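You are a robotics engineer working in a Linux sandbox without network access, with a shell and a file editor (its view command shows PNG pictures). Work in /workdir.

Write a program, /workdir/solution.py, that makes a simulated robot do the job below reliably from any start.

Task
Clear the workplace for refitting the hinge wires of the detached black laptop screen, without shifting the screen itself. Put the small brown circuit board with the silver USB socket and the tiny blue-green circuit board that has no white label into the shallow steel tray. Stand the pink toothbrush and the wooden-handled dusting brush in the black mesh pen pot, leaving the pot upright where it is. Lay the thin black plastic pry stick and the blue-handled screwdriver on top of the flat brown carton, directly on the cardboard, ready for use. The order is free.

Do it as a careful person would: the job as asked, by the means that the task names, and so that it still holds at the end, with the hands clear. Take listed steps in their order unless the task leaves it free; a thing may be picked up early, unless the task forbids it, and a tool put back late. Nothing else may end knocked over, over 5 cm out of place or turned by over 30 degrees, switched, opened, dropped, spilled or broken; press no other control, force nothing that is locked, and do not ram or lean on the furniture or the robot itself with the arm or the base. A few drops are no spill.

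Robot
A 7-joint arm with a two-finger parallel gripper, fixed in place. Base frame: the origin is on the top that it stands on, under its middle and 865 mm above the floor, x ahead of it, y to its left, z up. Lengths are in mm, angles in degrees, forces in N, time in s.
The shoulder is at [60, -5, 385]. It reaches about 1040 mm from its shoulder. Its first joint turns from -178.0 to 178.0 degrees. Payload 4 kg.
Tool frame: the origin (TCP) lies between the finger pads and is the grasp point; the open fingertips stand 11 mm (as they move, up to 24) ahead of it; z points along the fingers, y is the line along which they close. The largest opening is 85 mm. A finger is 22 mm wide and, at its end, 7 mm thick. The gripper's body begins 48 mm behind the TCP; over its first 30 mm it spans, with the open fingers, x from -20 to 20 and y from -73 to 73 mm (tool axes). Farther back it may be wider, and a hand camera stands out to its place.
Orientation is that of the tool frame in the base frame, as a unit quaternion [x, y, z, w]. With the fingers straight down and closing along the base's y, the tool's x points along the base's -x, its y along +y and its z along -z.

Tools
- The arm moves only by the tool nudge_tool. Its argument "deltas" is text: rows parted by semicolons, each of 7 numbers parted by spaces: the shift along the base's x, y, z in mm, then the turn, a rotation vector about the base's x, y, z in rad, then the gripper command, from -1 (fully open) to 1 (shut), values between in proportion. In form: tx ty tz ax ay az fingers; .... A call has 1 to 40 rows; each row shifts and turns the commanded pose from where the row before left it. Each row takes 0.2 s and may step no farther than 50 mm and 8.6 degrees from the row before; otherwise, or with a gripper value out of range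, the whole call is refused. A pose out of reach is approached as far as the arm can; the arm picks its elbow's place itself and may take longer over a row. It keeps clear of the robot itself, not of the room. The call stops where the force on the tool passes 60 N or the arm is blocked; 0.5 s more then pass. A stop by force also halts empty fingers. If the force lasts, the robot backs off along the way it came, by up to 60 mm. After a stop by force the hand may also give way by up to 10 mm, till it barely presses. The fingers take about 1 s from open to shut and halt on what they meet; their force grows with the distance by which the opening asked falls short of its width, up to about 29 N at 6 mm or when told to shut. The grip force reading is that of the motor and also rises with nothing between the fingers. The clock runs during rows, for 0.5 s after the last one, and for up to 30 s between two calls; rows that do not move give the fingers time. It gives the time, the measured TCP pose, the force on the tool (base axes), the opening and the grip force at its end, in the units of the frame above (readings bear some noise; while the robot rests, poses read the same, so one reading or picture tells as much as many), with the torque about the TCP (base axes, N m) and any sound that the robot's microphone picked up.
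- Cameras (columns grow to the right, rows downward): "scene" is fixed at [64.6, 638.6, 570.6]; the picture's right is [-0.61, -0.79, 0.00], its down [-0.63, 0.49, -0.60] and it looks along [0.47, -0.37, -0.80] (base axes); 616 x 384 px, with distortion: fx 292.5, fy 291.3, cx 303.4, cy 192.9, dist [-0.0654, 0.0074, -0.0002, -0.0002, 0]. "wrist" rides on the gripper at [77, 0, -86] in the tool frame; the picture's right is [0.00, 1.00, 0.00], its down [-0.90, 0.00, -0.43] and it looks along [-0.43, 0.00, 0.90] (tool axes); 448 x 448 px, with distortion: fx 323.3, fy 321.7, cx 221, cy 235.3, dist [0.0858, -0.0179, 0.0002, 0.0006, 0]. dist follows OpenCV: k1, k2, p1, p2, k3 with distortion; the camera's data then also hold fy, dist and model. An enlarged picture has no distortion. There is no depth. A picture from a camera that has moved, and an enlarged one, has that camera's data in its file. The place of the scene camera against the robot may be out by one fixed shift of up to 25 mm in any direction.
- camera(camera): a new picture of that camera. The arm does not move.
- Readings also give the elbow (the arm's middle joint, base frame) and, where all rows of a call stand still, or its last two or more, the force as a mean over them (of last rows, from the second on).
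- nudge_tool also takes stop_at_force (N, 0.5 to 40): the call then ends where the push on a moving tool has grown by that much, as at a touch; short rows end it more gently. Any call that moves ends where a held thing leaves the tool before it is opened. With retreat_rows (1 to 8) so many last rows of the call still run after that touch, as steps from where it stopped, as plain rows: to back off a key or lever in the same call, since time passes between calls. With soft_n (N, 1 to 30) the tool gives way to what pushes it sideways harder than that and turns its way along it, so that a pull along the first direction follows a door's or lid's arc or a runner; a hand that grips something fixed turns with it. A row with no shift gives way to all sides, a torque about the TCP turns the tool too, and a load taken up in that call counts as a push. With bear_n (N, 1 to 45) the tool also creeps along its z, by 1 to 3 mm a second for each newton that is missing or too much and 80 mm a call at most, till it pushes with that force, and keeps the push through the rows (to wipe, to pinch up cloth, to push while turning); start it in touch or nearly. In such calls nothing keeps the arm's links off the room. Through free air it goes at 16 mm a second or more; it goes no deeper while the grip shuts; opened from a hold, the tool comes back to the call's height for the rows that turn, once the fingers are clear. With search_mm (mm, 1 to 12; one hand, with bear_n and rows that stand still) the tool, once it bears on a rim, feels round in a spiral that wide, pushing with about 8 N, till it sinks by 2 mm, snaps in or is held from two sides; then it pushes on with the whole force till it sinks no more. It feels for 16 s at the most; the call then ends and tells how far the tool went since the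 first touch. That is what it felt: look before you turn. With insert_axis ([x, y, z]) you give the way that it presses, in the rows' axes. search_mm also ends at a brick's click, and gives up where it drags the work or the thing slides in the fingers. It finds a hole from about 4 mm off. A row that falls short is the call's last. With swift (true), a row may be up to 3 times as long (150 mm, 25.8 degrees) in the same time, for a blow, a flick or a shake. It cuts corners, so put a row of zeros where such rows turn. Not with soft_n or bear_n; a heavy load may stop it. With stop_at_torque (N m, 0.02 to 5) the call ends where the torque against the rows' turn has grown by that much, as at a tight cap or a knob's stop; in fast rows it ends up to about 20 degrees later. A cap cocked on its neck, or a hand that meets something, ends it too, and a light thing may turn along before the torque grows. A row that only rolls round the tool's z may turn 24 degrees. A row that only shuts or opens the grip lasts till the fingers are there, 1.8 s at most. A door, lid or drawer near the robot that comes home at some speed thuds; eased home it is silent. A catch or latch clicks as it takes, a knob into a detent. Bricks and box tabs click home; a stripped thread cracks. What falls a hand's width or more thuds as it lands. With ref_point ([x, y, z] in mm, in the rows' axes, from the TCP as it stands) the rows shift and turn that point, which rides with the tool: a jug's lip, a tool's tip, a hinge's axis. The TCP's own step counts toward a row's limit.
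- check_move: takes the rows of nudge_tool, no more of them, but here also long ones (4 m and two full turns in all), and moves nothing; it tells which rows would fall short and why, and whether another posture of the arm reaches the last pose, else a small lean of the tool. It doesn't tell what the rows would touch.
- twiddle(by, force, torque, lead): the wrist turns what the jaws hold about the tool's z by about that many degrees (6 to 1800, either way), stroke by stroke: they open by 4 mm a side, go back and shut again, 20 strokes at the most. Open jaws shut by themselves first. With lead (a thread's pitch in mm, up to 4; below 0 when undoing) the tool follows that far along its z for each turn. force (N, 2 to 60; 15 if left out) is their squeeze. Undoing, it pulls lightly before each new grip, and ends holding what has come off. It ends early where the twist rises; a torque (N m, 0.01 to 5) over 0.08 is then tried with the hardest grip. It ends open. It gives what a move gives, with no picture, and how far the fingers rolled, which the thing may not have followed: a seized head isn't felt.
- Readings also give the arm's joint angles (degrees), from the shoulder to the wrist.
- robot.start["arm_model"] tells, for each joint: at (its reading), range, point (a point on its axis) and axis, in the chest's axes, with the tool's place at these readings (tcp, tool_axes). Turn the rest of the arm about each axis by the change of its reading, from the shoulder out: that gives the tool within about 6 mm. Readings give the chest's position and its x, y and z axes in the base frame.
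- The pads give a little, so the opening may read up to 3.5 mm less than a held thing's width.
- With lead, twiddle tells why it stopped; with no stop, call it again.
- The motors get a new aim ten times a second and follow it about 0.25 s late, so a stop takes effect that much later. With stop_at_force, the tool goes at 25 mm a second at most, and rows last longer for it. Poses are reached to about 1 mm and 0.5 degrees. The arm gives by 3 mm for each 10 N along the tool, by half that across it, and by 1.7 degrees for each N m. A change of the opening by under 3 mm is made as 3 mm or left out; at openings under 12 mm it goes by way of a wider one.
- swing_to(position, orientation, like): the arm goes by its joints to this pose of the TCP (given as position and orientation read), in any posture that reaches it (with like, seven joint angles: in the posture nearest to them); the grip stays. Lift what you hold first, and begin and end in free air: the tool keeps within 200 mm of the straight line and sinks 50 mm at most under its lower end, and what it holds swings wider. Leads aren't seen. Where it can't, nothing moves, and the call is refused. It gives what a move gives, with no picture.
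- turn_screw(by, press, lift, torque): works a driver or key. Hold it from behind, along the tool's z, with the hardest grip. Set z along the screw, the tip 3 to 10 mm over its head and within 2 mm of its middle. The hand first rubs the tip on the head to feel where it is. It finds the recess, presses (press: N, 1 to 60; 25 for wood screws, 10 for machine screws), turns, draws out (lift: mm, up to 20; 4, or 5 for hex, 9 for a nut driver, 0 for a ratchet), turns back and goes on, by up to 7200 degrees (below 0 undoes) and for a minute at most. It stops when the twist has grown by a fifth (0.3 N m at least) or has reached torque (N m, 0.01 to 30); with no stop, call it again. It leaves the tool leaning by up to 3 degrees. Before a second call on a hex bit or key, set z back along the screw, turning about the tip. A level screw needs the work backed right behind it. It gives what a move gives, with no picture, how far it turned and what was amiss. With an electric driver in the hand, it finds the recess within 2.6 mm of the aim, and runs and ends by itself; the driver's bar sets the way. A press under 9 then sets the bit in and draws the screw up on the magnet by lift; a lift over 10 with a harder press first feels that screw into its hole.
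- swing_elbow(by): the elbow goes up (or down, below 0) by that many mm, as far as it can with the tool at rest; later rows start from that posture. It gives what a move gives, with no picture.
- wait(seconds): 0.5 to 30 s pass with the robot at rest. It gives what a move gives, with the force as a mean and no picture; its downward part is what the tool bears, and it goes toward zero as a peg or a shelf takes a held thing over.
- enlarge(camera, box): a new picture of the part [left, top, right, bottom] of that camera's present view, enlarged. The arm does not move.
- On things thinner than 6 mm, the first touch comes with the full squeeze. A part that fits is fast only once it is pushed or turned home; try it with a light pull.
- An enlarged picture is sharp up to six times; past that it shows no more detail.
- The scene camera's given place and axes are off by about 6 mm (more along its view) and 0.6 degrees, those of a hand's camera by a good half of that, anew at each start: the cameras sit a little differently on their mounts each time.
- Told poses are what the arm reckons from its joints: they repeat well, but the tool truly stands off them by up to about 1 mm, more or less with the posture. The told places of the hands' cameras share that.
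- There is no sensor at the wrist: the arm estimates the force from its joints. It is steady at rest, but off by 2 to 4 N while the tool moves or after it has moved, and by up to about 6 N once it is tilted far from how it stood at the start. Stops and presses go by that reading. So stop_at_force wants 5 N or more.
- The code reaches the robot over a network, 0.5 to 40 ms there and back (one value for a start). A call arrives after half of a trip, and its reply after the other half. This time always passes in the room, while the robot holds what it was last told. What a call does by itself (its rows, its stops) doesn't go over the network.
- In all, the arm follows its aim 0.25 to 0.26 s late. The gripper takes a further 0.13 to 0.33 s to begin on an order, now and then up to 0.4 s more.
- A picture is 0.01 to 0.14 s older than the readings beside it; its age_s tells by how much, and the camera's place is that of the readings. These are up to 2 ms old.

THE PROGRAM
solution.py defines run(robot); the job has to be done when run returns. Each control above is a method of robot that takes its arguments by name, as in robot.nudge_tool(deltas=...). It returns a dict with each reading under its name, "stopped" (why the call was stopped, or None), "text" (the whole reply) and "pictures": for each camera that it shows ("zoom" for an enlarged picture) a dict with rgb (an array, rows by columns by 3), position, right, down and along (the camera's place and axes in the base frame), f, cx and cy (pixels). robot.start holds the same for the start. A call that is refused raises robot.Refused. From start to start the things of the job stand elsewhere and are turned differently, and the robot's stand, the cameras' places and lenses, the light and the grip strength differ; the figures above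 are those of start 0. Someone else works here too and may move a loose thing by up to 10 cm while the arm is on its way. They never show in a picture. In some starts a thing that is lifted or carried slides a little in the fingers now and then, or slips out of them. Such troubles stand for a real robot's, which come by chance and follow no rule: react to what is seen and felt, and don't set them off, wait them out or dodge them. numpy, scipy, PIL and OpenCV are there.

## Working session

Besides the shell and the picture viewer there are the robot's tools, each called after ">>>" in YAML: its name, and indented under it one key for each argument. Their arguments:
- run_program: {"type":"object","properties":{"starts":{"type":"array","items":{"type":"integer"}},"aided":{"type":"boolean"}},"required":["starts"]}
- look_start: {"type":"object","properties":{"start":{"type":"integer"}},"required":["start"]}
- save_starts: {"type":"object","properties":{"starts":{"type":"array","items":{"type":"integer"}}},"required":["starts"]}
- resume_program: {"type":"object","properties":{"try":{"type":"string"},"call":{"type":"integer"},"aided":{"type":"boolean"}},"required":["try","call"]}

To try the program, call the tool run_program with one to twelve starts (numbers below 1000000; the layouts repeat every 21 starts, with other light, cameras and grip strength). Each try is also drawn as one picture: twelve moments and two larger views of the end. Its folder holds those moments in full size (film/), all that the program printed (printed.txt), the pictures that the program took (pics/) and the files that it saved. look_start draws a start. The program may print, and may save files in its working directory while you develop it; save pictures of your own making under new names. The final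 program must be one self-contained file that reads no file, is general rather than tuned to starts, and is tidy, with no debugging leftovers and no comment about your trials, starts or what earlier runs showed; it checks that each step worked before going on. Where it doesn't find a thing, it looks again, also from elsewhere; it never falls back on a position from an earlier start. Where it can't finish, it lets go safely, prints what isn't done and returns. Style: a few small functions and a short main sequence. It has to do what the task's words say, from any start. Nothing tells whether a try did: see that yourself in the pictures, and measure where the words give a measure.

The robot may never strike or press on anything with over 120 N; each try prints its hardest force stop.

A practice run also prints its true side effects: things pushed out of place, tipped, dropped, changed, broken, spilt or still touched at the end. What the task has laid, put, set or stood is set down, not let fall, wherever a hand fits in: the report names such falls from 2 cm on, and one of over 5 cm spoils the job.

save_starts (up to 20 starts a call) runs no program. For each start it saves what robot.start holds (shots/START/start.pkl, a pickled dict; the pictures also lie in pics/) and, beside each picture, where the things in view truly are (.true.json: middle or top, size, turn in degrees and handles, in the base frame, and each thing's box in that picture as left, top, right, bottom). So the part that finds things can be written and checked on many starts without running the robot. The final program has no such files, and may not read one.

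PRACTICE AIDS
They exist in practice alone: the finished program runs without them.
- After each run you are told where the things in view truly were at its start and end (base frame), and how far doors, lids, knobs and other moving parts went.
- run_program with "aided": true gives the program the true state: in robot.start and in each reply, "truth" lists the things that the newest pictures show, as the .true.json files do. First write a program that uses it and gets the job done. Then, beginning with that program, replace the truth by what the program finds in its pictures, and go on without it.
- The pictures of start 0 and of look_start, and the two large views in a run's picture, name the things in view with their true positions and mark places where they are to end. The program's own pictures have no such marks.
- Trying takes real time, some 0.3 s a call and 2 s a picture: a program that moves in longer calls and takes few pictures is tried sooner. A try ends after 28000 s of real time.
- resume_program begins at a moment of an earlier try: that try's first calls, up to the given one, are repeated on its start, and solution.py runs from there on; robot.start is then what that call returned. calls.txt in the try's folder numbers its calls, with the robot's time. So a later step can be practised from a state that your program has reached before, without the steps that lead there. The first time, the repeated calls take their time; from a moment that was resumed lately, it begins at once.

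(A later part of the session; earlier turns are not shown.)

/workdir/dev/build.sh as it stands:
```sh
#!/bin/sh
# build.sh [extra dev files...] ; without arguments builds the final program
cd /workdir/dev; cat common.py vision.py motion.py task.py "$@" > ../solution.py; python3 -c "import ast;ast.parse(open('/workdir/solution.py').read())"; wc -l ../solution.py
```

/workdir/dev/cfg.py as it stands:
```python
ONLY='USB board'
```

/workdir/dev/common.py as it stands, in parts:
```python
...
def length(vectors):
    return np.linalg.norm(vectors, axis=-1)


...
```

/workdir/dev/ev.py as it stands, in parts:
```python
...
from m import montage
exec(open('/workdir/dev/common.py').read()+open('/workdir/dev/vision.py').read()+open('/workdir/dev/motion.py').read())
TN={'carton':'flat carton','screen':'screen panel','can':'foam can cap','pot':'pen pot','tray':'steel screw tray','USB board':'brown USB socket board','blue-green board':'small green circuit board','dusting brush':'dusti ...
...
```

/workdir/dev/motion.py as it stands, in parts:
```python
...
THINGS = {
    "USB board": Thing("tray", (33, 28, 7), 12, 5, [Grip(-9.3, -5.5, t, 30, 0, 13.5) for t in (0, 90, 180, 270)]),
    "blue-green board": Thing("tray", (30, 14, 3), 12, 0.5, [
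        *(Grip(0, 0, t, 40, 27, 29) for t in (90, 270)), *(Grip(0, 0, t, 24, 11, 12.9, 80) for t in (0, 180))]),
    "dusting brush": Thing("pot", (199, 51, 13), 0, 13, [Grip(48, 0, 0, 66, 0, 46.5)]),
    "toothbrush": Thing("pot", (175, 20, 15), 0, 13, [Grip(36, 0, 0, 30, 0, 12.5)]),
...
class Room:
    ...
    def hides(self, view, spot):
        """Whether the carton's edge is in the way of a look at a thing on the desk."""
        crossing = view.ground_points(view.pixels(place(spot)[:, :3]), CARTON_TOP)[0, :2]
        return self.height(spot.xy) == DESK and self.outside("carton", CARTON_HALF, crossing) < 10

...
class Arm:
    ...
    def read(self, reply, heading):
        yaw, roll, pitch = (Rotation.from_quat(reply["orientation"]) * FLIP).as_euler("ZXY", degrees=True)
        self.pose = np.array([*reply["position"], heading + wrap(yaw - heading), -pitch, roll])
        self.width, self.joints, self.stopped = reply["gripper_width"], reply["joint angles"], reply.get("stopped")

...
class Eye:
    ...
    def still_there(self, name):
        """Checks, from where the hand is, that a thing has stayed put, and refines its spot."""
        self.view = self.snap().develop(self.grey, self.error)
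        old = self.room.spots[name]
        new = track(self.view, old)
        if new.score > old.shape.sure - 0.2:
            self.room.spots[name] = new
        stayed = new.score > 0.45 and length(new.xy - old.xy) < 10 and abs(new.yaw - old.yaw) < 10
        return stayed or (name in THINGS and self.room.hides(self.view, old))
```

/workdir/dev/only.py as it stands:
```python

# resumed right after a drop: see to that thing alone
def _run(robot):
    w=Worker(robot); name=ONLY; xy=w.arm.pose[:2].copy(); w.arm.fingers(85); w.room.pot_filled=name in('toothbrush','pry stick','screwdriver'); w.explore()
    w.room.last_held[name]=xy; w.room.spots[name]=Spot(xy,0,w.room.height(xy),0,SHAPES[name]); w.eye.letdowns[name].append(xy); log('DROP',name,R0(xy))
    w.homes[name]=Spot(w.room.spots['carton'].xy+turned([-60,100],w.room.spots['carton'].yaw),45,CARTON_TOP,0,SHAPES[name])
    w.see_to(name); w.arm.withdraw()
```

```bash
cd /workdir; python3 - <<'E'
def sub(f,a,b):
    s=open(f).read(); assert s.count(a)==1,(f,a,s.count(a)); open(f,'w').write(s.replace(a,b))
sub('dev/motion.py','''        if new.score > old.shape.sure - 0.2:
            self.room.spots[name] = new
        stayed = new.score > 0.45 and length(new.xy - old.xy) < 10 and abs(new.yaw - old.yaw) < 10
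        return stayed or (name in THINGS and self.room.hides(self.view, old))
''','''        stayed = new.score > 0.45 and length(new.xy - old.xy) < 10 and abs(new.yaw - old.yaw) < 10
        if not stayed and name in THINGS and self.room.hides(self.view, old):
            return True
        if new.score > old.shape.sure - 0.2:
            self.room.spots[name] = new
        return stayed
''')
E
dev/build.sh harness.py only.py cfg.py; ls runs/025_start81 runs/028_start81; head -3 runs/028_start81/printed.txt
```

```text
1113 ../solution.py
runs/025_start81:
calls.txt
film
film.png
log.txt
pics
pics.pkl
printed.txt
solution.py

runs/028_start81:
calls.txt
film
film.png
log.txt
pics
pics.pkl
printed.txt
solution.py
[269] USB board: the USB board did not stay where it was seen
[493] USB board: the USB board did not stay where it was seen
[717] USB board: the USB board did not stay where it was seen
```

>>> resume_program:
  try: "025_start81"
  call: 59
  aided: true

```text
start 81: the program ran to its end; ended at 278 s after 101 calls; force stops 0; side effects: none; picture: runs/029_start81/film.png
truly, at the start (base frame, mm): brown USB socket board middle [773.0, -158.0, -61.0], turned 149.0 degrees; screw tray top [546.0, 363.0, -121.0], turned 72.0 degrees; small green circuit board middle [569.0, 93.0, -69.0], turned 72.0 degrees; steel screw tray middle [546.0, 363.0, -118.0], turned 72.0 degrees; pink toothbrush middle [532.0, -5.0, -63.0], turned 44.0 degrees; pen pot middle [785.0, 413.0, -75.0], turned -45.0 degrees; dusting brush middle [522.0, -81.0, -64.0], turned 37.0 degrees; plastic pry stick middle [745.0, 210.0, -123.0], turned 46.0 degrees; flat carton middle [606.0, -42.0, -98.0], turned -45.0 degrees; small cross screwdriver middle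 [720.0, 231.0, -119.0], turned 49.0 degrees; foam can cap middle [412.0, 49.0, 157.0], turned 39.0 degrees; foam cleaner can middle [412.0, 49.0, 40.0], turned 39.0 degrees; steel bracket middle [471.0, 108.0, -69.0], turned 20.0 degrees; rubber bumper middle [499.0, 36.0, -69.0], turned -58.0 degrees; curved tweezers middle [628.0, 4.0, -69.0], turned -75.0 degrees; curved tweezers leg middle [627.0, 5.0, -66.0], turned to -0.0 degrees (shut 0.0, open 3.0)
truly, at the end (base frame, mm): brown USB socket board middle [540.0, 369.0, -118.0], turned 42.0 degrees; screw tray top [547.0, 363.0, -121.0], turned 72.0 degrees; small green circuit board middle [569.0, 93.0, -69.0], turned 72.0 degrees; steel screw tray middle [547.0, 363.0, -118.0], turned 72.0 degrees; pink toothbrush middle [532.0, -5.0, -63.0], turned 44.0 degrees; pen pot middle [785.0, 413.0, -75.0], turned -45.0 degrees; dusting brush middle [522.0, -81.0, -64.0], turned 37.0 degrees; plastic pry stick middle [745.0, 210.0, -123.0], turned 46.0 degrees; flat carton middle [606.0, -42.0, -98.0], turned -45.0 degrees; small cross screwdriver middle [720.0, 231.0, -119.0], turned 49.0 degrees; foam can cap middle [412.0, 49.0, 157.0], turned 39.0 degrees; foam cleaner can middle [412.0, 49.0, 40.0], turned 39.0 degrees; wireless card middle [657.0, 417.0, -124.0], turned -39.0 degrees
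truly, parts that move: curved tweezers leg turns from 0 (shut) to 3 (open) degrees: -0 at the start, -0 to -0 on the way, -0 at the end; straight tweezers leg turns from 0 (shut) to 3 (open) degrees: -0 at the start, -0 to -0 on the way, -0 at the end; far hinge arm turns from 0 (shut) to 120 (open) degrees: 0 at the start, 0 to 0 on the way, 0 at the end
[197] USB board: no pose is within reach and clear
```

```bash
cd /workdir; dev/build.sh harness.py
```

```text
1105 ../solution.py
```

>>> run_program:
  starts: [84,85,86,87,88,89,90,91,92,93,94,95]
  aided: true

```text
start 84: the program ran to its end; ended at 332 s after 211 calls; force stops 0; side effects: none; picture: runs/030_start84/film.png
truly, at the start (base frame, mm): brown USB socket board middle [655.0, 418.0, -61.0], turned 3.0 degrees; screw tray top [223.0, 615.0, -121.0], turned -50.0 degrees; small green circuit board middle [366.0, 432.0, -69.0], turned 176.0 degrees; steel screw tray middle [223.0, 615.0, -118.0], turned -50.0 degrees; pink toothbrush middle [430.0, 323.0, -63.0], turned 89.0 degrees; pen pot middle [313.0, 797.0, -75.0], turned 0.0 degrees; dusting brush middle [477.0, 262.0, -64.0], turned 82.0 degrees; plastic pry stick middle [429.0, 625.0, -123.0], turned 91.0 degrees; flat carton middle [508.0, 348.0, -98.0], turned 0.0 degrees; small cross screwdriver middle [396.0, 622.0, -119.0], turned 94.0 degrees; foam can cap middle [307.0, 276.0, 157.0], turned 84.0 degrees; foam cleaner can middle [307.0, 276.0, 40.0], turned 84.0 degrees; curved tweezers leg middle [491.0, 397.0, -66.0], turned to -0.0 degrees (shut 0.0, open 3.0); curved tweezers middle [492.0, 397.0, -69.0], turned -30.0 degrees; rubber bumper middle [378.0, 328.0, -69.0], turned -13.0 degrees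; screen panel middle [652.0, 305.0, -66.0], turned 0.0 degrees
truly, at the end (base frame, mm): brown USB socket board middle [215.0, 630.0, -118.0], turned 69.0 degrees; screw tray top [223.0, 615.0, -121.0], turned -50.0 degrees; small green circuit board middle [237.0, 598.0, -119.0], turned -140.0 degrees; steel screw tray middle [223.0, 615.0, -118.0], turned -50.0 degrees; pink toothbrush middle [298.0, 821.0, -35.0], turned 73.0 degrees; pen pot middle [314.0, 797.0, -75.0], turned 0.0 degrees; dusting brush middle [322.0, 817.0, -36.0], turned 71.0 degrees; plastic pry stick middle [384.0, 396.0, -68.0], turned 60.0 degrees; flat carton middle [509.0, 349.0, -98.0], turned 0.0 degrees; small cross screwdriver middle [457.0, 301.0, -65.0], turned 0.0 degrees; foam can cap middle [307.0, 276.0, 157.0], turned 84.0 degrees; foam cleaner can middle [307.0, 276.0, 40.0], turned 84.0 degrees; wireless card middle [220.0, 710.0, -124.0], turned 6.0 degrees; spare memory module middle [270.0, 720.0, -124.0], turned 0.0 degrees; small star screwdriver middle [367.0, 627.0, -119.0], turned 88.0 degrees; steel bracket middle [307.0, 360.0, -69.0], turned 65.0 degrees
truly, parts that move: curved tweezers leg turns from 0 (shut) to 3 (open) degrees: -0 at the start, -0 to -0 on the way, -0 at the end; straight tweezers leg turns from 0 (shut) to 3 (open) degrees: -0 at the start, -0 to -0 on the way, -0 at the end; far hinge arm turns from 0 (shut) to 120 (open) degrees: 0 at the start, 0 to 0 on the way, 0 at the end; far hinge inner screw turns from 0 (shut) to 720 (open) degrees: 0 at the start, 0 to 0 on the way, 0 at the end; far hinge outer screw turns from 0 (shut) to 720 (open) degrees: 0 at the start, 0 to 0 on the way, 0 at the end
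[332] All done.

start 85: the program ran to its end; ended at 734 s after 493 calls; force stops 0; side effects: none; picture: runs/030_start85/film.png
truly, at the start (base frame, mm): brown USB socket board middle [648.0, 368.0, -61.0], turned -126.0 degrees; screw tray top [235.0, 594.0, -121.0], turned 153.0 degrees; small green circuit board middle [473.0, 469.0, -69.0], turned 25.0 degrees; steel screw tray middle [235.0, 594.0, -118.0], turned 153.0 degrees; pink toothbrush middle [430.0, 323.0, -63.0], turned 89.0 degrees; pen pot middle [313.0, 797.0, -75.0], turned 0.0 degrees; dusting brush middle [477.0, 262.0, -64.0], turned 82.0 degrees; plastic pry stick middle [439.0, 599.0, -123.0], turned 95.0 degrees; flat carton middle [508.0, 348.0, -98.0], turned 0.0 degrees; small cross screwdriver middle [396.0, 622.0, -119.0], turned 94.0 degrees; foam can cap middle [307.0, 276.0, 157.0], turned 84.0 degrees; foam cleaner can middle [307.0, 276.0, 40.0], turned 84.0 degrees; rubber bumper middle [378.0, 328.0, -69.0], turned -13.0 degrees; curved tweezers leg middle [491.0, 397.0, -66.0], turned to -0.0 degrees (shut 0.0, open 3.0); curved tweezers middle [492.0, 397.0, -69.0], turned -30.0 degrees; screen panel middle [652.0, 305.0, -66.0], turned 0.0 degrees
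truly, at the end (base frame, mm): brown USB socket board middle [255.0, 588.0, -118.0], turned -117.0 degrees; screw tray top [235.0, 594.0, -121.0], turned 153.0 degrees; small green circuit board middle [214.0, 604.0, -120.0], turned -116.0 degrees; steel screw tray middle [235.0, 594.0, -118.0], turned 153.0 degrees; pink toothbrush middle [296.0, 820.0, -36.0], turned 70.0 degrees; pen pot middle [313.0, 797.0, -75.0], turned 0.0 degrees; dusting brush middle [320.0, 818.0, -36.0], turned 73.0 degrees; plastic pry stick middle [381.0, 387.0, -68.0], turned 60.0 degrees; flat carton middle [509.0, 349.0, -98.0], turned 0.0 degrees; small cross screwdriver middle [454.0, 304.0, -65.0], turned 0.0 degrees; foam cleaner can middle [307.0, 276.0, 40.0], turned 84.0 degrees; steel bracket middle [307.0, 360.0, -69.0], turned 65.0 degrees; small star screwdriver middle [367.0, 627.0, -119.0], turned 88.0 degrees
truly, parts that move: curved tweezers leg turns from 0 (shut) to 3 (open) degrees: -0 at the start, -0 to -0 on the way, -0 at the end; straight tweezers leg turns from 0 (shut) to 3 (open) degrees: -0 at the start, -0 to -0 on the way, -0 at the end; far hinge arm turns from 0 (shut) to 120 (open) degrees: 0 at the start, 0 to 0 on the way, 0 at the end; far hinge inner screw turns from 0 (shut) to 720 (open) degrees: 0 at the start, 0 to 0 on the way, 0 at the end; far hinge outer screw turns from 0 (shut) to 720 (open) degrees: 0 at the start, 0 to 0 on the way, 0 at the end; near hinge arm turns from 0 (shut) to 120 (open) degrees: 0 at the start, 0 to 0 on the way, 0 at the end
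[144] blue-green board: the blue-green board slipped out
[178] blue-green board: the fingers missed the blue-green board
[443] blue-green board: the fingers missed the blue-green board
[734] All done.

start 86: the program ran to its end; ended at 333 s after 216 calls; force stops 0; side effects: none; picture: runs/030_start86/film.png
truly, at the start (base frame, mm): brown USB socket board middle [802.0, -173.0, -61.0], turned -32.0 degrees; screw tray top [708.0, 302.0, -121.0], turned -178.0 degrees; small green circuit board middle [695.0, 126.0, -69.0], turned -174.0 degrees; steel screw tray middle [708.0, 302.0, -118.0], turned -178.0 degrees; pink toothbrush middle [603.0, -5.0, -63.0], turned 44.0 degrees; pen pot middle [855.0, 413.0, -75.0], turned -45.0 degrees; dusting brush middle [593.0, -81.0, -64.0], turned 37.0 degrees; plastic pry stick middle [798.0, 191.0, -123.0], turned -126.0 degrees; flat carton middle [677.0, -42.0, -98.0], turned -45.0 degrees; small cross screwdriver middle [638.0, 380.0, -119.0], turned 58.0 degrees; foam can cap middle [483.0, 49.0, 157.0], turned 39.0 degrees; foam cleaner can middle [483.0, 49.0, 40.0], turned 39.0 degrees; rubber bumper middle [569.0, 35.0, -69.0], turned -58.0 degrees; steel bracket middle [542.0, 108.0, -69.0], turned 20.0 degrees; curved tweezers leg middle [698.0, 4.0, -66.0], turned to -0.0 degrees (shut 0.0, open 3.0); curved tweezers middle [699.0, 4.0, -69.0], turned -75.0 degrees
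truly, at the end (base frame, mm): brown USB socket board middle [730.0, 307.0, -118.0], turned 1.0 degrees; screw tray top [709.0, 303.0, -121.0], turned -179.0 degrees; small green circuit board middle [685.0, 303.0, -119.0], turned -89.0 degrees; steel screw tray middle [709.0, 303.0, -118.0], turned -179.0 degrees; pink toothbrush middle [860.0, 440.0, -36.0], turned 31.0 degrees; pen pot middle [856.0, 413.0, -75.0], turned -45.0 degrees; dusting brush middle [876.0, 422.0, -36.0], turned 30.0 degrees; plastic pry stick middle [709.0, 80.0, -68.0], turned 135.0 degrees; flat carton middle [677.0, -42.0, -98.0], turned -45.0 degrees; small cross screwdriver middle [606.0, 29.0, -65.0], turned 45.0 degrees; foam can cap middle [483.0, 49.0, 157.0], turned 39.0 degrees; foam cleaner can middle [483.0, 49.0, 40.0], turned 39.0 degrees; small star screwdriver middle [774.0, 255.0, -119.0], turned 43.0 degrees; spare memory module middle [771.0, 389.0, -124.0], turned -45.0 degrees; steel bracket middle [542.0, 108.0, -69.0], turned 20.0 degrees; wireless card middle [728.0, 417.0, -124.0], turned -39.0 degrees
truly, parts that move: curved tweezers leg turns from 0 (shut) to 3 (open) degrees: -0 at the start, -0 to -0 on the way, -0 at the end; straight tweezers leg turns from 0 (shut) to 3 (open) degrees: -0 at the start, -0 to -0 on the way, -0 at the end; far hinge arm turns from 0 (shut) to 120 (open) degrees: 0 at the start, 0 to 0 on the way, 0 at the end; far hinge inner screw turns from 0 (shut) to 720 (open) degrees: 0 at the start, 0 to 0 on the way, 0 at the end; far hinge outer screw turns from 0 (shut) to 720 (open) degrees: 0 at the start, 0 to 0 on the way, 0 at the end
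[334] All done.

start 87: the program ran to its end; ended at 341 s after 212 calls; force stops 0; side effects: none; picture: runs/030_start87/film.png
truly, at the start (base frame, mm): brown USB socket board middle [660.0, -325.0, -61.0], turned -67.0 degrees; screw tray top [488.0, 249.0, -121.0], turned -80.0 degrees; small green circuit board middle [512.0, -7.0, -69.0], turned 170.0 degrees; steel screw tray middle [488.0, 249.0, -118.0], turned -80.0 degrees; pink toothbrush middle [532.0, -76.0, -63.0], turned 44.0 degrees; pen pot middle [785.0, 342.0, -75.0], turned -45.0 degrees; dusting brush middle [522.0, -152.0, -64.0], turned 37.0 degrees; plastic pry stick middle [745.0, 139.0, -123.0], turned 46.0 degrees; flat carton middle [606.0, -113.0, -98.0], turned -45.0 degrees; small cross screwdriver middle [617.0, 193.0, -119.0], turned 78.0 degrees; foam can cap middle [412.0, -22.0, 157.0], turned 39.0 degrees; foam cleaner can middle [412.0, -22.0, 40.0], turned 39.0 degrees; steel bracket middle [471.0, 38.0, -69.0], turned 20.0 degrees; rubber bumper middle [499.0, -35.0, -69.0], turned -58.0 degrees; curved tweezers middle [629.0, -67.0, -69.0], turned -75.0 degrees
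truly, at the end (base frame, mm): brown USB socket board middle [484.0, 272.0, -118.0], turned 9.0 degrees; screw tray top [488.0, 249.0, -121.0], turned -81.0 degrees; small green circuit board middle [490.0, 227.0, -119.0], turned 9.0 degrees; steel screw tray middle [488.0, 249.0, -118.0], turned -81.0 degrees; pink toothbrush middle [792.0, 369.0, -36.0], turned 26.0 degrees; pen pot middle [785.0, 342.0, -75.0], turned -45.0 degrees; dusting brush middle [806.0, 350.0, -36.0], turned 24.0 degrees; plastic pry stick middle [636.0, 10.0, -68.0], turned -45.0 degrees; flat carton middle [606.0, -113.0, -98.0], turned -45.0 degrees; small cross screwdriver middle [569.0, -42.0, -65.0], turned -75.0 degrees; foam can cap middle [412.0, -22.0, 157.0], turned 39.0 degrees; foam cleaner can middle [412.0, -22.0, 40.0], turned 39.0 degrees; steel bracket middle [471.0, 38.0, -69.0], turned 20.0 degrees
truly, parts that move: curved tweezers leg turns from 0 (shut) to 3 (open) degrees: -0 at the start, -0 to -0 on the way, -0 at the end; far hinge arm turns from 0 (shut) to 120 (open) degrees: 0 at the start, 0 to 0 on the way, 0 at the end; near hinge inner screw turns from 0 (shut) to 720 (open) degrees: 0 at the start, 0 to 0 on the way, 0 at the end; near hinge outer screw turns from 0 (shut) to 720 (open) degrees: 0 at the start, 0 to 0 on the way, 0 at the end; near hinge arm turns from 0 (shut) to 120 (open) degrees: 0 at the start, 0 to 0 on the way, 0 at the end; straight tweezers leg turns from 0 (shut) to 3 (open) degrees: -0 at the start, -0 to -0 on the way, -0 at the end
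[341] All done.

start 88: the program ran to its end; ended at 369 s after 246 calls; force stops 0; side effects: none; picture: runs/030_start88/film.png
truly, at the start (base frame, mm): brown USB socket board middle [631.0, -260.0, -61.0], turned -95.0 degrees; screw tray top [619.0, 222.0, -121.0], turned -157.0 degrees; small green circuit board middle [561.0, 19.0, -69.0], turned -122.0 degrees; steel screw tray middle [619.0, 222.0, -118.0], turned -157.0 degrees; pink toothbrush middle [532.0, -76.0, -63.0], turned 44.0 degrees; pen pot middle [785.0, 342.0, -75.0], turned -45.0 degrees; dusting brush middle [522.0, -152.0, -64.0], turned 37.0 degrees; plastic pry stick middle [745.0, 139.0, -123.0], turned 46.0 degrees; flat carton middle [606.0, -113.0, -98.0], turned -45.0 degrees; small cross screwdriver middle [720.0, 161.0, -119.0], turned 49.0 degrees; foam can cap middle [412.0, -22.0, 157.0], turned 39.0 degrees; foam cleaner can middle [412.0, -22.0, 40.0], turned 39.0 degrees; steel bracket middle [471.0, 38.0, -69.0], turned 20.0 degrees
truly, at the end (base frame, mm): brown USB socket board middle [638.0, 234.0, -118.0], turned 24.0 degrees; screw tray top [620.0, 223.0, -121.0], turned -157.0 degrees; small green circuit board middle [598.0, 215.0, -119.0], turned -68.0 degrees; steel screw tray middle [620.0, 223.0, -118.0], turned -157.0 degrees; pink toothbrush middle [790.0, 370.0, -35.0], turned 26.0 degrees; pen pot middle [784.0, 342.0, -75.0], turned -45.0 degrees; dusting brush middle [805.0, 351.0, -36.0], turned 26.0 degrees; plastic pry stick middle [571.0, -41.0, -68.0], turned -75.0 degrees; flat carton middle [606.0, -113.0, -98.0], turned -45.0 degrees; small cross screwdriver middle [647.0, 1.0, -65.0], turned -45.0 degrees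; foam can cap middle [412.0, -22.0, 157.0], turned 39.0 degrees; foam cleaner can middle [412.0, -22.0, 40.0], turned 39.0 degrees; small star screwdriver middle [703.0, 184.0, -119.0], turned 43.0 degrees; steel bracket middle [471.0, 38.0, -69.0], turned 20.0 degrees; spare memory module middle [700.0, 318.0, -124.0], turned -45.0 degrees; wireless card middle [657.0, 347.0, -124.0], turned -39.0 degrees
truly, parts that move: curved tweezers leg turns from 0 (shut) to 3 (open) degrees: -0 at the start, -0 to -0 on the way, -0 at the end; straight tweezers leg turns from 0 (shut) to 3 (open) degrees: -0 at the start, -0 to -0 on the way, -0 at the end; near hinge inner screw turns from 0 (shut) to 720 (open) degrees: 0 at the start, 0 to 0 on the way, 0 at the end; near hinge outer screw turns from 0 (shut) to 720 (open) degrees: 0 at the start, 0 to 0 on the way, 0 at the end; near hinge arm turns from 0 (shut) to 120 (open) degrees: 0 at the start, 0 to 0 on the way, 0 at the end
[254] pry stick: the pry stick slipped out
[369] All done.

start 89: the program ran to its end; ended at 1996 s after 1361 calls; force stops 0; side effects: none; picture: runs/030_start89/film.png
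truly, at the start (base frame, mm): brown USB socket board middle [670.0, -115.0, -61.0], turned 122.0 degrees; screw tray top [538.0, 371.0, -121.0], turned -108.0 degrees; small green circuit board middle [736.0, 95.0, -69.0], turned -53.0 degrees; steel screw tray middle [538.0, 371.0, -118.0], turned -108.0 degrees; pink toothbrush middle [567.0, 31.0, -63.0], turned 44.0 degrees; pen pot middle [820.0, 448.0, -75.0], turned -45.0 degrees; dusting brush middle [557.0, -46.0, -64.0], turned 37.0 degrees; plastic pry stick middle [752.0, 246.0, -123.0], turned 52.0 degrees; flat carton middle [641.0, -7.0, -98.0], turned -45.0 degrees; small cross screwdriver middle [661.0, 331.0, -119.0], turned 85.0 degrees; foam can cap middle [447.0, 84.0, 157.0], turned 39.0 degrees; foam cleaner can middle [447.0, 84.0, 40.0], turned 39.0 degrees; screen panel middle [712.0, -139.0, -66.0], turned -45.0 degrees; detached screen housing middle [712.0, -139.0, -66.0], turned -45.0 degrees; near hinge arm middle [691.0, -297.0, -61.0], turned to 0.0 degrees (shut 0.0, open 120.0); short curled black aerial wire middle [735.0, -254.0, -62.0]
truly, at the end (base frame, mm): brown USB socket board middle [532.0, 349.0, -118.0], turned -108.0 degrees; screw tray top [538.0, 372.0, -121.0], turned -108.0 degrees; small green circuit board middle [539.0, 402.0, -119.0], turned 0.0 degrees; steel screw tray middle [538.0, 372.0, -118.0], turned -108.0 degrees; pink toothbrush middle [822.0, 476.0, -37.0], turned 27.0 degrees; pen pot middle [820.0, 448.0, -75.0], turned -45.0 degrees; dusting brush middle [839.0, 459.0, -36.0], turned 30.0 degrees; plastic pry stick middle [614.0, 100.0, -68.0], turned 15.0 degrees; flat carton middle [641.0, -7.0, -98.0], turned -45.0 degrees; small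 cross screwdriver middle [570.0, -3.0, -65.0], turned -45.0 degrees; foam can cap middle [447.0, 84.0, 157.0], turned 39.0 degrees; foam cleaner can middle [447.0, 84.0, 40.0], turned 39.0 degrees; steel bracket middle [507.0, 144.0, -69.0], turned 20.0 degrees
truly, parts that move: near hinge arm turns from 0 (shut) to 120 (open) degrees: 0 at the start, 0 to 0 on the way, 0 at the end; curved tweezers leg turns from 0 (shut) to 3 (open) degrees: -0 at the start, -0 to -0 on the way, -0 at the end; straight tweezers leg turns from 0 (shut) to 3 (open) degrees: -0 at the start, -0 to -0 on the way, -0 at the end
[109] USB board: the USB board slipped out
[281] USB board: no route is clear
[435] blue-green board: the blue-green board slipped out
[449] blue-green board: there is no room for the fingers beside the blue-green board
[465] blue-green board: there is no room for the fingers beside the blue-green board
[739] pry stick: the pry stick slipped out
[1996] All done.

start 90: the program ran to its end; ended at 328 s after 214 calls; force stops 0; side effects: none; picture: runs/030_start90/film.png
truly, at the start (base frame, mm): brown USB socket board middle [672.0, -316.0, -61.0], turned -83.0 degrees; screw tray top [645.0, 257.0, -121.0], turned 20.0 degrees; small green circuit board middle [737.0, -6.0, -69.0], turned -38.0 degrees; steel screw tray middle [645.0, 257.0, -118.0], turned 20.0 degrees; pink toothbrush middle [567.0, -40.0, -63.0], turned 44.0 degrees; pen pot middle [820.0, 377.0, -75.0], turned -45.0 degrees; dusting brush middle [557.0, -117.0, -64.0], turned 37.0 degrees; plastic pry stick middle [780.0, 174.0, -123.0], turned 46.0 degrees; flat carton middle [641.0, -78.0, -98.0], turned -45.0 degrees; small cross screwdriver middle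 [755.0, 196.0, -119.0], turned 49.0 degrees; foam can cap middle [447.0, 13.0, 157.0], turned 39.0 degrees; foam cleaner can middle [447.0, 13.0, 40.0], turned 39.0 degrees; rubber bumper middle [534.0, 0.0, -69.0], turned -58.0 degrees; steel bracket middle [507.0, 73.0, -69.0], turned 20.0 degrees; curved tweezers leg middle [663.0, -31.0, -66.0], turned to -0.0 degrees (shut 0.0, open 3.0); curved tweezers middle [664.0, -32.0, -69.0], turned -75.0 degrees
truly, at the end (base frame, mm): brown USB socket board middle [664.0, 269.0, -118.0], turned 20.0 degrees; screw tray top [646.0, 258.0, -121.0], turned 20.0 degrees; small green circuit board middle [623.0, 250.0, -119.0], turned -70.0 degrees; steel screw tray middle [646.0, 258.0, -118.0], turned 20.0 degrees; pink toothbrush middle [824.0, 404.0, -38.0], turned 26.0 degrees; pen pot middle [820.0, 378.0, -75.0], turned -45.0 degrees; dusting brush middle [840.0, 386.0, -36.0], turned 26.0 degrees; plastic pry stick middle [680.0, 37.0, -68.0], turned -45.0 degrees; flat carton middle [641.0, -78.0, -98.0], turned -45.0 degrees; small cross screwdriver middle [605.0, -6.0, -65.0], turned -75.0 degrees; foam can cap middle [447.0, 13.0, 157.0], turned 39.0 degrees; foam cleaner can middle [447.0, 13.0, 40.0], turned 39.0 degrees; steel bracket middle [507.0, 73.0, -69.0], turned 20.0 degrees; small star screwdriver middle [739.0, 219.0, -119.0], turned 43.0 degrees; wireless card middle [693.0, 382.0, -124.0], turned -39.0 degrees; spare memory module middle [735.0, 354.0, -124.0], turned -45.0 degrees
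truly, parts that move: curved tweezers leg turns from 0 (shut) to 3 (open) degrees: -0 at the start, -0 to -0 on the way, -0 at the end; far hinge arm turns from 0 (shut) to 120 (open) degrees: 0 at the start, 0 to 0 on the way, 0 at the end; near hinge inner screw turns from 0 (shut) to 720 (open) degrees: 0 at the start, 0 to 0 on the way, 0 at the end; near hinge outer screw turns from 0 (shut) to 720 (open) degrees: 0 at the start, 0 to 0 on the way, 0 at the end; near hinge arm turns from 0 (shut) to 120 (open) degrees: 0 at the start, 0 to 0 on the way, 0 at the end; straight tweezers leg turns from 0 (shut) to 3 (open) degrees: -0 at the start, -0 to -0 on the way, -0 at the end
[328] All done.

start 91: the program ran to its end; ended at 345 s after 214 calls; force stops 0; side effects: none; picture: runs/030_start91/film.png
truly, at the start (base frame, mm): brown USB socket board middle [558.0, -270.0, -61.0], turned 140.0 degrees; screw tray top [531.0, 340.0, -121.0], turned -8.0 degrees; small green circuit board middle [686.0, 5.0, -69.0], turned -41.0 degrees; steel screw tray middle [531.0, 340.0, -118.0], turned -8.0 degrees; pink toothbrush middle [497.0, -40.0, -63.0], turned 44.0 degrees; pen pot middle [749.0, 378.0, -75.0], turned -45.0 degrees; dusting brush middle [487.0, -116.0, -64.0], turned 37.0 degrees; plastic pry stick middle [710.0, 174.0, -123.0], turned 46.0 degrees; flat carton middle [571.0, -78.0, -98.0], turned -45.0 degrees; small cross screwdriver middle [684.0, 196.0, -119.0], turned 49.0 degrees; foam can cap middle [377.0, 13.0, 157.0], turned 39.0 degrees; foam cleaner can middle [377.0, 13.0, 40.0], turned 39.0 degrees; steel bracket middle [436.0, 73.0, -69.0], turned 20.0 degrees; rubber bumper middle [463.0, 0.0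, -69.0], turned -58.0 degrees; curved tweezers middle [593.0, -31.0, -69.0], turned -75.0 degrees; curved tweezers leg middle [592.0, -31.0, -66.0], turned to -0.0 degrees (shut 0.0, open 3.0)
truly, at the end (base frame, mm): brown USB socket board middle [552.0, 340.0, -118.0], turned -98.0 degrees; screw tray top [531.0, 340.0, -121.0], turned -8.0 degrees; small green circuit board middle [509.0, 345.0, -119.0], turned 82.0 degrees; steel screw tray middle [531.0, 340.0, -118.0], turned -8.0 degrees; pink toothbrush middle [753.0, 405.0, -36.0], turned 27.0 degrees; pen pot middle [749.0, 378.0, -75.0], turned -45.0 degrees; dusting brush middle [769.0, 387.0, -36.0], turned 29.0 degrees; plastic pry stick middle [612.0, 37.0, -68.0], turned -45.0 degrees; flat carton middle [571.0, -78.0, -98.0], turned -45.0 degrees; small cross screwdriver middle [537.0, -6.0, -65.0], turned -75.0 degrees; foam can cap middle [377.0, 13.0, 157.0], turned 39.0 degrees; foam cleaner can middle [377.0, 13.0, 40.0], turned 39.0 degrees; wireless card middle [622.0, 382.0, -124.0], turned -39.0 degrees; spare memory module middle [665.0, 354.0, -124.0], turned -45.0 degrees
truly, parts that move: curved tweezers leg turns from 0 (shut) to 3 (open) degrees: -0 at the start, -0 to -0 on the way, -0 at the end; straight tweezers leg turns from 0 (shut) to 3 (open) degrees: -0 at the start, -0 to -0 on the way, -0 at the end; near hinge inner screw turns from 0 (shut) to 720 (open) degrees: 0 at the start, 0 to 0 on the way, 0 at the end; near hinge outer screw turns from 0 (shut) to 720 (open) degrees: 0 at the start, 0 to 0 on the way, 0 at the end; near hinge arm turns from 0 (shut) to 120 (open) degrees: 0 at the start, 0 to 0 on the way, 0 at the end
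[345] All done.

start 92: the program ran to its end; ended at 343 s after 222 calls; force stops 0; side effects: none; picture: runs/030_start92/film.png
truly, at the start (base frame, mm): brown USB socket board middle [681.0, -286.0, -61.0], turned -25.0 degrees; screw tray top [479.0, 247.0, -121.0], turned 161.0 degrees; small green circuit board middle [587.0, 46.0, -69.0], turned -158.0 degrees; steel screw tray middle [479.0, 247.0, -118.0], turned 161.0 degrees; pink toothbrush middle [532.0, -76.0, -63.0], turned 44.0 degrees; pen pot middle [785.0, 342.0, -75.0], turned -45.0 degrees; dusting brush middle [522.0, -152.0, -64.0], turned 37.0 degrees; plastic pry stick middle [745.0, 139.0, -123.0], turned 46.0 degrees; flat carton middle [606.0, -113.0, -98.0], turned -45.0 degrees; small cross screwdriver middle [720.0, 160.0, -119.0], turned 49.0 degrees; foam can cap middle [412.0, -22.0, 157.0], turned 39.0 degrees; foam cleaner can middle [412.0, -22.0, 40.0], turned 39.0 degrees; steel bracket middle [471.0, 37.0, -69.0], turned 20.0 degrees; wireless card middle [658.0, 346.0, -124.0], turned -39.0 degrees
truly, at the end (base frame, mm): brown USB socket board middle [461.0, 259.0, -118.0], turned 71.0 degrees; screw tray top [481.0, 249.0, -121.0], turned 162.0 degrees; small green circuit board middle [501.0, 245.0, -119.0], turned 70.0 degrees; steel screw tray middle [481.0, 249.0, -118.0], turned 162.0 degrees; pink toothbrush middle [791.0, 370.0, -35.0], turned 22.0 degrees; pen pot middle [785.0, 342.0, -75.0], turned -45.0 degrees; dusting brush middle [805.0, 351.0, -36.0], turned 24.0 degrees; plastic pry stick middle [645.0, 3.0, -68.0], turned -45.0 degrees; flat carton middle [606.0, -113.0, -98.0], turned -45.0 degrees; small cross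 screwdriver middle [569.0, -39.0, -65.0], turned -76.0 degrees; foam can cap middle [412.0, -22.0, 157.0], turned 39.0 degrees; foam cleaner can middle [412.0, -22.0, 40.0], turned 39.0 degrees; steel bracket middle [471.0, 37.0, -69.0], turned 20.0 degrees
truly, parts that move: curved tweezers leg turns from 0 (shut) to 3 (open) degrees: -0 at the start, -0 to -0 on the way, -0 at the end; near hinge inner screw turns from 0 (shut) to 720 (open) degrees: 0 at the start, 0 to 0 on the way, 0 at the end; near hinge outer screw turns from 0 (shut) to 720 (open) degrees: 0 at the start, 0 to 0 on the way, 0 at the end; near hinge arm turns from 0 (shut) to 120 (open) degrees: 0 at the start, 0 to 0 on the way, 0 at the end; straight tweezers leg turns from 0 (shut) to 3 (open) degrees: -0 at the start, -0 to -0 on the way, -0 at the end
[343] All done.

start 93: the program ran to its end; ended at 317 s after 210 calls; force stops 0; side effects: none; picture: runs/030_start93/film.png
truly, at the start (base frame, mm): brown USB socket board middle [708.0, -216.0, -61.0], turned -32.0 degrees; screw tray top [650.0, 479.0, -121.0], turned 0.0 degrees; small green circuit board middle [639.0, 13.0, -69.0], turned 100.0 degrees; steel screw tray middle [650.0, 479.0, -118.0], turned 0.0 degrees; pink toothbrush middle [497.0, -40.0, -63.0], turned 44.0 degrees; pen pot middle [749.0, 377.0, -75.0], turned -45.0 degrees; dusting brush middle [487.0, -117.0, -64.0], turned 37.0 degrees; plastic pry stick middle [710.0, 174.0, -123.0], turned 46.0 degrees; flat carton middle [571.0, -78.0, -98.0], turned -45.0 degrees; small cross screwdriver middle [546.0, 232.0, -119.0], turned -20.0 degrees; foam can cap middle [377.0, 13.0, 157.0], turned 39.0 degrees; foam cleaner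 can middle [377.0, 13.0, 40.0], turned 39.0 degrees; steel bracket middle [436.0, 73.0, -69.0], turned 20.0 degrees; rubber bumper middle [463.0, 0.0, -69.0], turned -58.0 degrees; curved tweezers middle [593.0, -32.0, -69.0], turned -75.0 degrees; curved tweezers leg middle [592.0, -31.0, -66.0], turned to -0.0 degrees (shut 0.0, open 3.0)
truly, at the end (base frame, mm): brown USB socket board middle [625.0, 475.0, -118.0], turned 90.0 degrees; screw tray top [650.0, 479.0, -121.0], turned 0.0 degrees; small green circuit board middle [671.0, 480.0, -119.0], turned 90.0 degrees; steel screw tray middle [650.0, 479.0, -118.0], turned 0.0 degrees; pink toothbrush middle [753.0, 405.0, -36.0], turned 26.0 degrees; pen pot middle [750.0, 378.0, -75.0], turned -45.0 degrees; dusting brush middle [769.0, 388.0, -36.0], turned 28.0 degrees; plastic pry stick middle [518.0, 45.0, -68.0], turned 15.0 degrees; flat carton middle [571.0, -78.0, -98.0], turned -45.0 degrees; small cross screwdriver middle [501.0, -74.0, -65.0], turned -45.0 degrees; wireless card middle [622.0, 382.0, -124.0], turned -39.0 degrees; spare memory module middle [665.0, 354.0, -124.0], turned -45.0 degrees
truly, parts that move: curved tweezers leg turns from 0 (shut) to 3 (open) degrees: -0 at the start, -0 to -0 on the way, -0 at the end; far hinge arm turns from 0 (shut) to 120 (open) degrees: 0 at the start, 0 to 0 on the way, 0 at the end; far hinge inner screw turns from 0 (shut) to 720 (open) degrees: 0 at the start, 0 to 0 on the way, 0 at the end; straight tweezers leg turns from 0 (shut) to 3 (open) degrees: -0 at the start, -0 to -0 on the way, -0 at the end
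[317] All done.

start 94: the program ran to its end; ended at 1731 s after 1117 calls; force stops 0; side effects: pry stick was dropped, not set down; plastic pry stick was let fall 8 cm into its place; picture: runs/030_start94/film.png
truly, at the start (base frame, mm): brown USB socket board middle [596.0, 425.0, -61.0], turned 105.0 degrees; screw tray top [165.0, 612.0, -121.0], turned -76.0 degrees; small green circuit board middle [322.0, 479.0, -69.0], turned -132.0 degrees; steel screw tray middle [165.0, 612.0, -118.0], turned -76.0 degrees; pink toothbrush middle [380.0, 373.0, -63.0], turned 89.0 degrees; pen pot middle [263.0, 847.0, -75.0], turned 0.0 degrees; dusting brush middle [427.0, 312.0, -64.0], turned 82.0 degrees; plastic pry stick middle [379.0, 675.0, -123.0], turned 91.0 degrees; flat carton middle [458.0, 398.0, -98.0], turned 0.0 degrees; small cross screwdriver middle [346.0, 672.0, -119.0], turned 94.0 degrees; near hinge arm middle [698.0, 229.0, -61.0], turned to 0.0 degrees (shut 0.0, open 120.0); foam can cap middle [257.0, 326.0, 157.0], turned 84.0 degrees; short curled black aerial wire middle [700.0, 290.0, -62.0]; long black aerial wire middle [724.0, 240.0, -75.0]; screen panel middle [602.0, 355.0, -66.0], turned 0.0 degrees; detached screen housing middle [602.0, 355.0, -66.0], turned 0.0 degrees
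truly, at the end (base frame, mm): brown USB socket board middle [158.0, 633.0, -118.0], turned 104.0 degrees; screw tray top [165.0, 613.0, -121.0], turned -76.0 degrees; small green circuit board middle [172.0, 591.0, -119.0], turned -165.0 degrees; steel screw tray middle [165.0, 613.0, -118.0], turned -76.0 degrees; pink toothbrush middle [245.0, 867.0, -36.0], turned 76.0 degrees; pen pot middle [263.0, 847.0, -75.0], turned 0.0 degrees; dusting brush middle [268.0, 868.0, -36.0], turned 79.0 degrees; plastic pry stick middle [371.0, 657.0, -122.0], turned 91.0 degrees; flat carton middle [459.0, 399.0, -98.0], turned 0.0 degrees; small cross screwdriver middle [406.0, 352.0, -65.0], turned 0.0 degrees; foam can cap middle [257.0, 326.0, 157.0], turned 84.0 degrees; foam cleaner can middle [257.0, 326.0, 40.0], turned 84.0 degrees; steel bracket middle [257.0, 410.0, -69.0], turned 65.0 degrees
truly, parts that move: near hinge arm turns from 0 (shut) to 120 (open) degrees: 0 at the start, 0 to 0 on the way, 0 at the end; curved tweezers leg turns from 0 (shut) to 3 (open) degrees: -0 at the start, -0 to -0 on the way, -0 at the end; straight tweezers leg turns from 0 (shut) to 3 (open) degrees: -0 at the start, -0 to -0 on the way, -0 at the end; far hinge inner screw turns from 0 (shut) to 720 (open) degrees: 0 at the start, 0 to 0 on the way, 0 at the end; far hinge outer screw turns from 0 (shut) to 720 (open) degrees: 0 at the start, 0 to 0 on the way, 0 at the end; far hinge arm turns from 0 (shut) to 120 (open) degrees: 0 at the start, 0 to 0 on the way, 0 at the end
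[266] pry stick: the pry stick slipped out
[296] pry stick: the fingers missed the pry stick
[313] pry stick: no pose is within reach and clear
[344] pry stick: no pose is within reach and clear
[387] screwdriver: the screwdriver did not come to rest where it should
[428] screwdriver: the screwdriver slipped out
[525] pry stick: no pose is within reach and clear
[727] pry stick: no pose is within reach and clear
[921] pry stick: no pose is within reach and clear
[1312] pry stick: no pose is within reach and clear
[1731] Not done: the pry stick is not in its place

start 95: the program ran to its end; ended at 331 s after 221 calls; force stops 0; side effects: none; picture: runs/030_start95/film.png
truly, at the start (base frame, mm): brown USB socket board middle [595.0, -353.0, -61.0], turned 78.0 degrees; screw tray top [544.0, 309.0, -121.0], turned -135.0 degrees; small green circuit board middle [662.0, -60.0, -69.0], turned 40.0 degrees; steel screw tray middle [544.0, 309.0, -118.0], turned -135.0 degrees; pink toothbrush middle [497.0, -111.0, -63.0], turned 44.0 degrees; pen pot middle [749.0, 307.0, -75.0], turned -45.0 degrees; dusting brush middle [487.0, -187.0, -64.0], turned 37.0 degrees; plastic pry stick middle [710.0, 104.0, -123.0], turned 46.0 degrees; flat carton middle [571.0, -148.0, -98.0], turned -45.0 degrees; small cross screwdriver middle [684.0, 125.0, -119.0], turned 49.0 degrees; screen panel middle [641.0, -280.0, -66.0], turned -45.0 degrees; detached screen housing middle [642.0, -281.0, -66.0], turned -45.0 degrees; foam can cap middle [377.0, -57.0, 157.0], turned 39.0 degrees; curved tweezers leg middle [592.0, -101.0, -66.0], turned to -0.0 degrees (shut 0.0, open 3.0); short curled black aerial wire middle [664.0, -396.0, -62.0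]; curved tweezers middle [593.0, -102.0, -69.0], turned -75.0 degrees
truly, at the end (base frame, mm): brown USB socket board middle [558.0, 330.0, -118.0], turned 135.0 degrees; screw tray top [543.0, 310.0, -121.0], turned -135.0 degrees; small green circuit board middle [525.0, 295.0, -119.0], turned 135.0 degrees; steel screw tray middle [543.0, 310.0, -118.0], turned -135.0 degrees; pink toothbrush middle [756.0, 334.0, -35.0], turned 28.0 degrees; pen pot middle [749.0, 307.0, -75.0], turned -45.0 degrees; dusting brush middle [770.0, 315.0, -36.0], turned 24.0 degrees; plastic pry stick middle [612.0, -32.0, -68.0], turned -45.0 degrees; flat carton middle [571.0, -148.0, -98.0], turned -45.0 degrees; small cross screwdriver middle [536.0, -75.0, -65.0], turned -75.0 degrees; foam can cap middle [377.0, -57.0, 157.0], turned 39.0 degrees; wireless card middle [622.0, 311.0, -124.0], turned -39.0 degrees; spare memory module middle [665.0, 283.0, -124.0], turned -45.0 degrees
truly, parts that move: curved tweezers leg turns from 0 (shut) to 3 (open) degrees: -0 at the start, -0 to -0 on the way, -0 at the end; near hinge arm turns from 0 (shut) to 120 (open) degrees: 0 at the start, 0 to 0 on the way, 0 at the end; near hinge inner screw turns from 0 (shut) to 720 (open) degrees: 0 at the start, 0 to 0 on the way, 0 at the end; near hinge outer screw turns from 0 (shut) to 720 (open) degrees: 0 at the start, 0 to 0 on the way, 0 at the end; straight tweezers leg turns from 0 (shut) to 3 (open) degrees: -0 at the start, -0 to -0 on the way, -0 at the end
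[331] All done.
```

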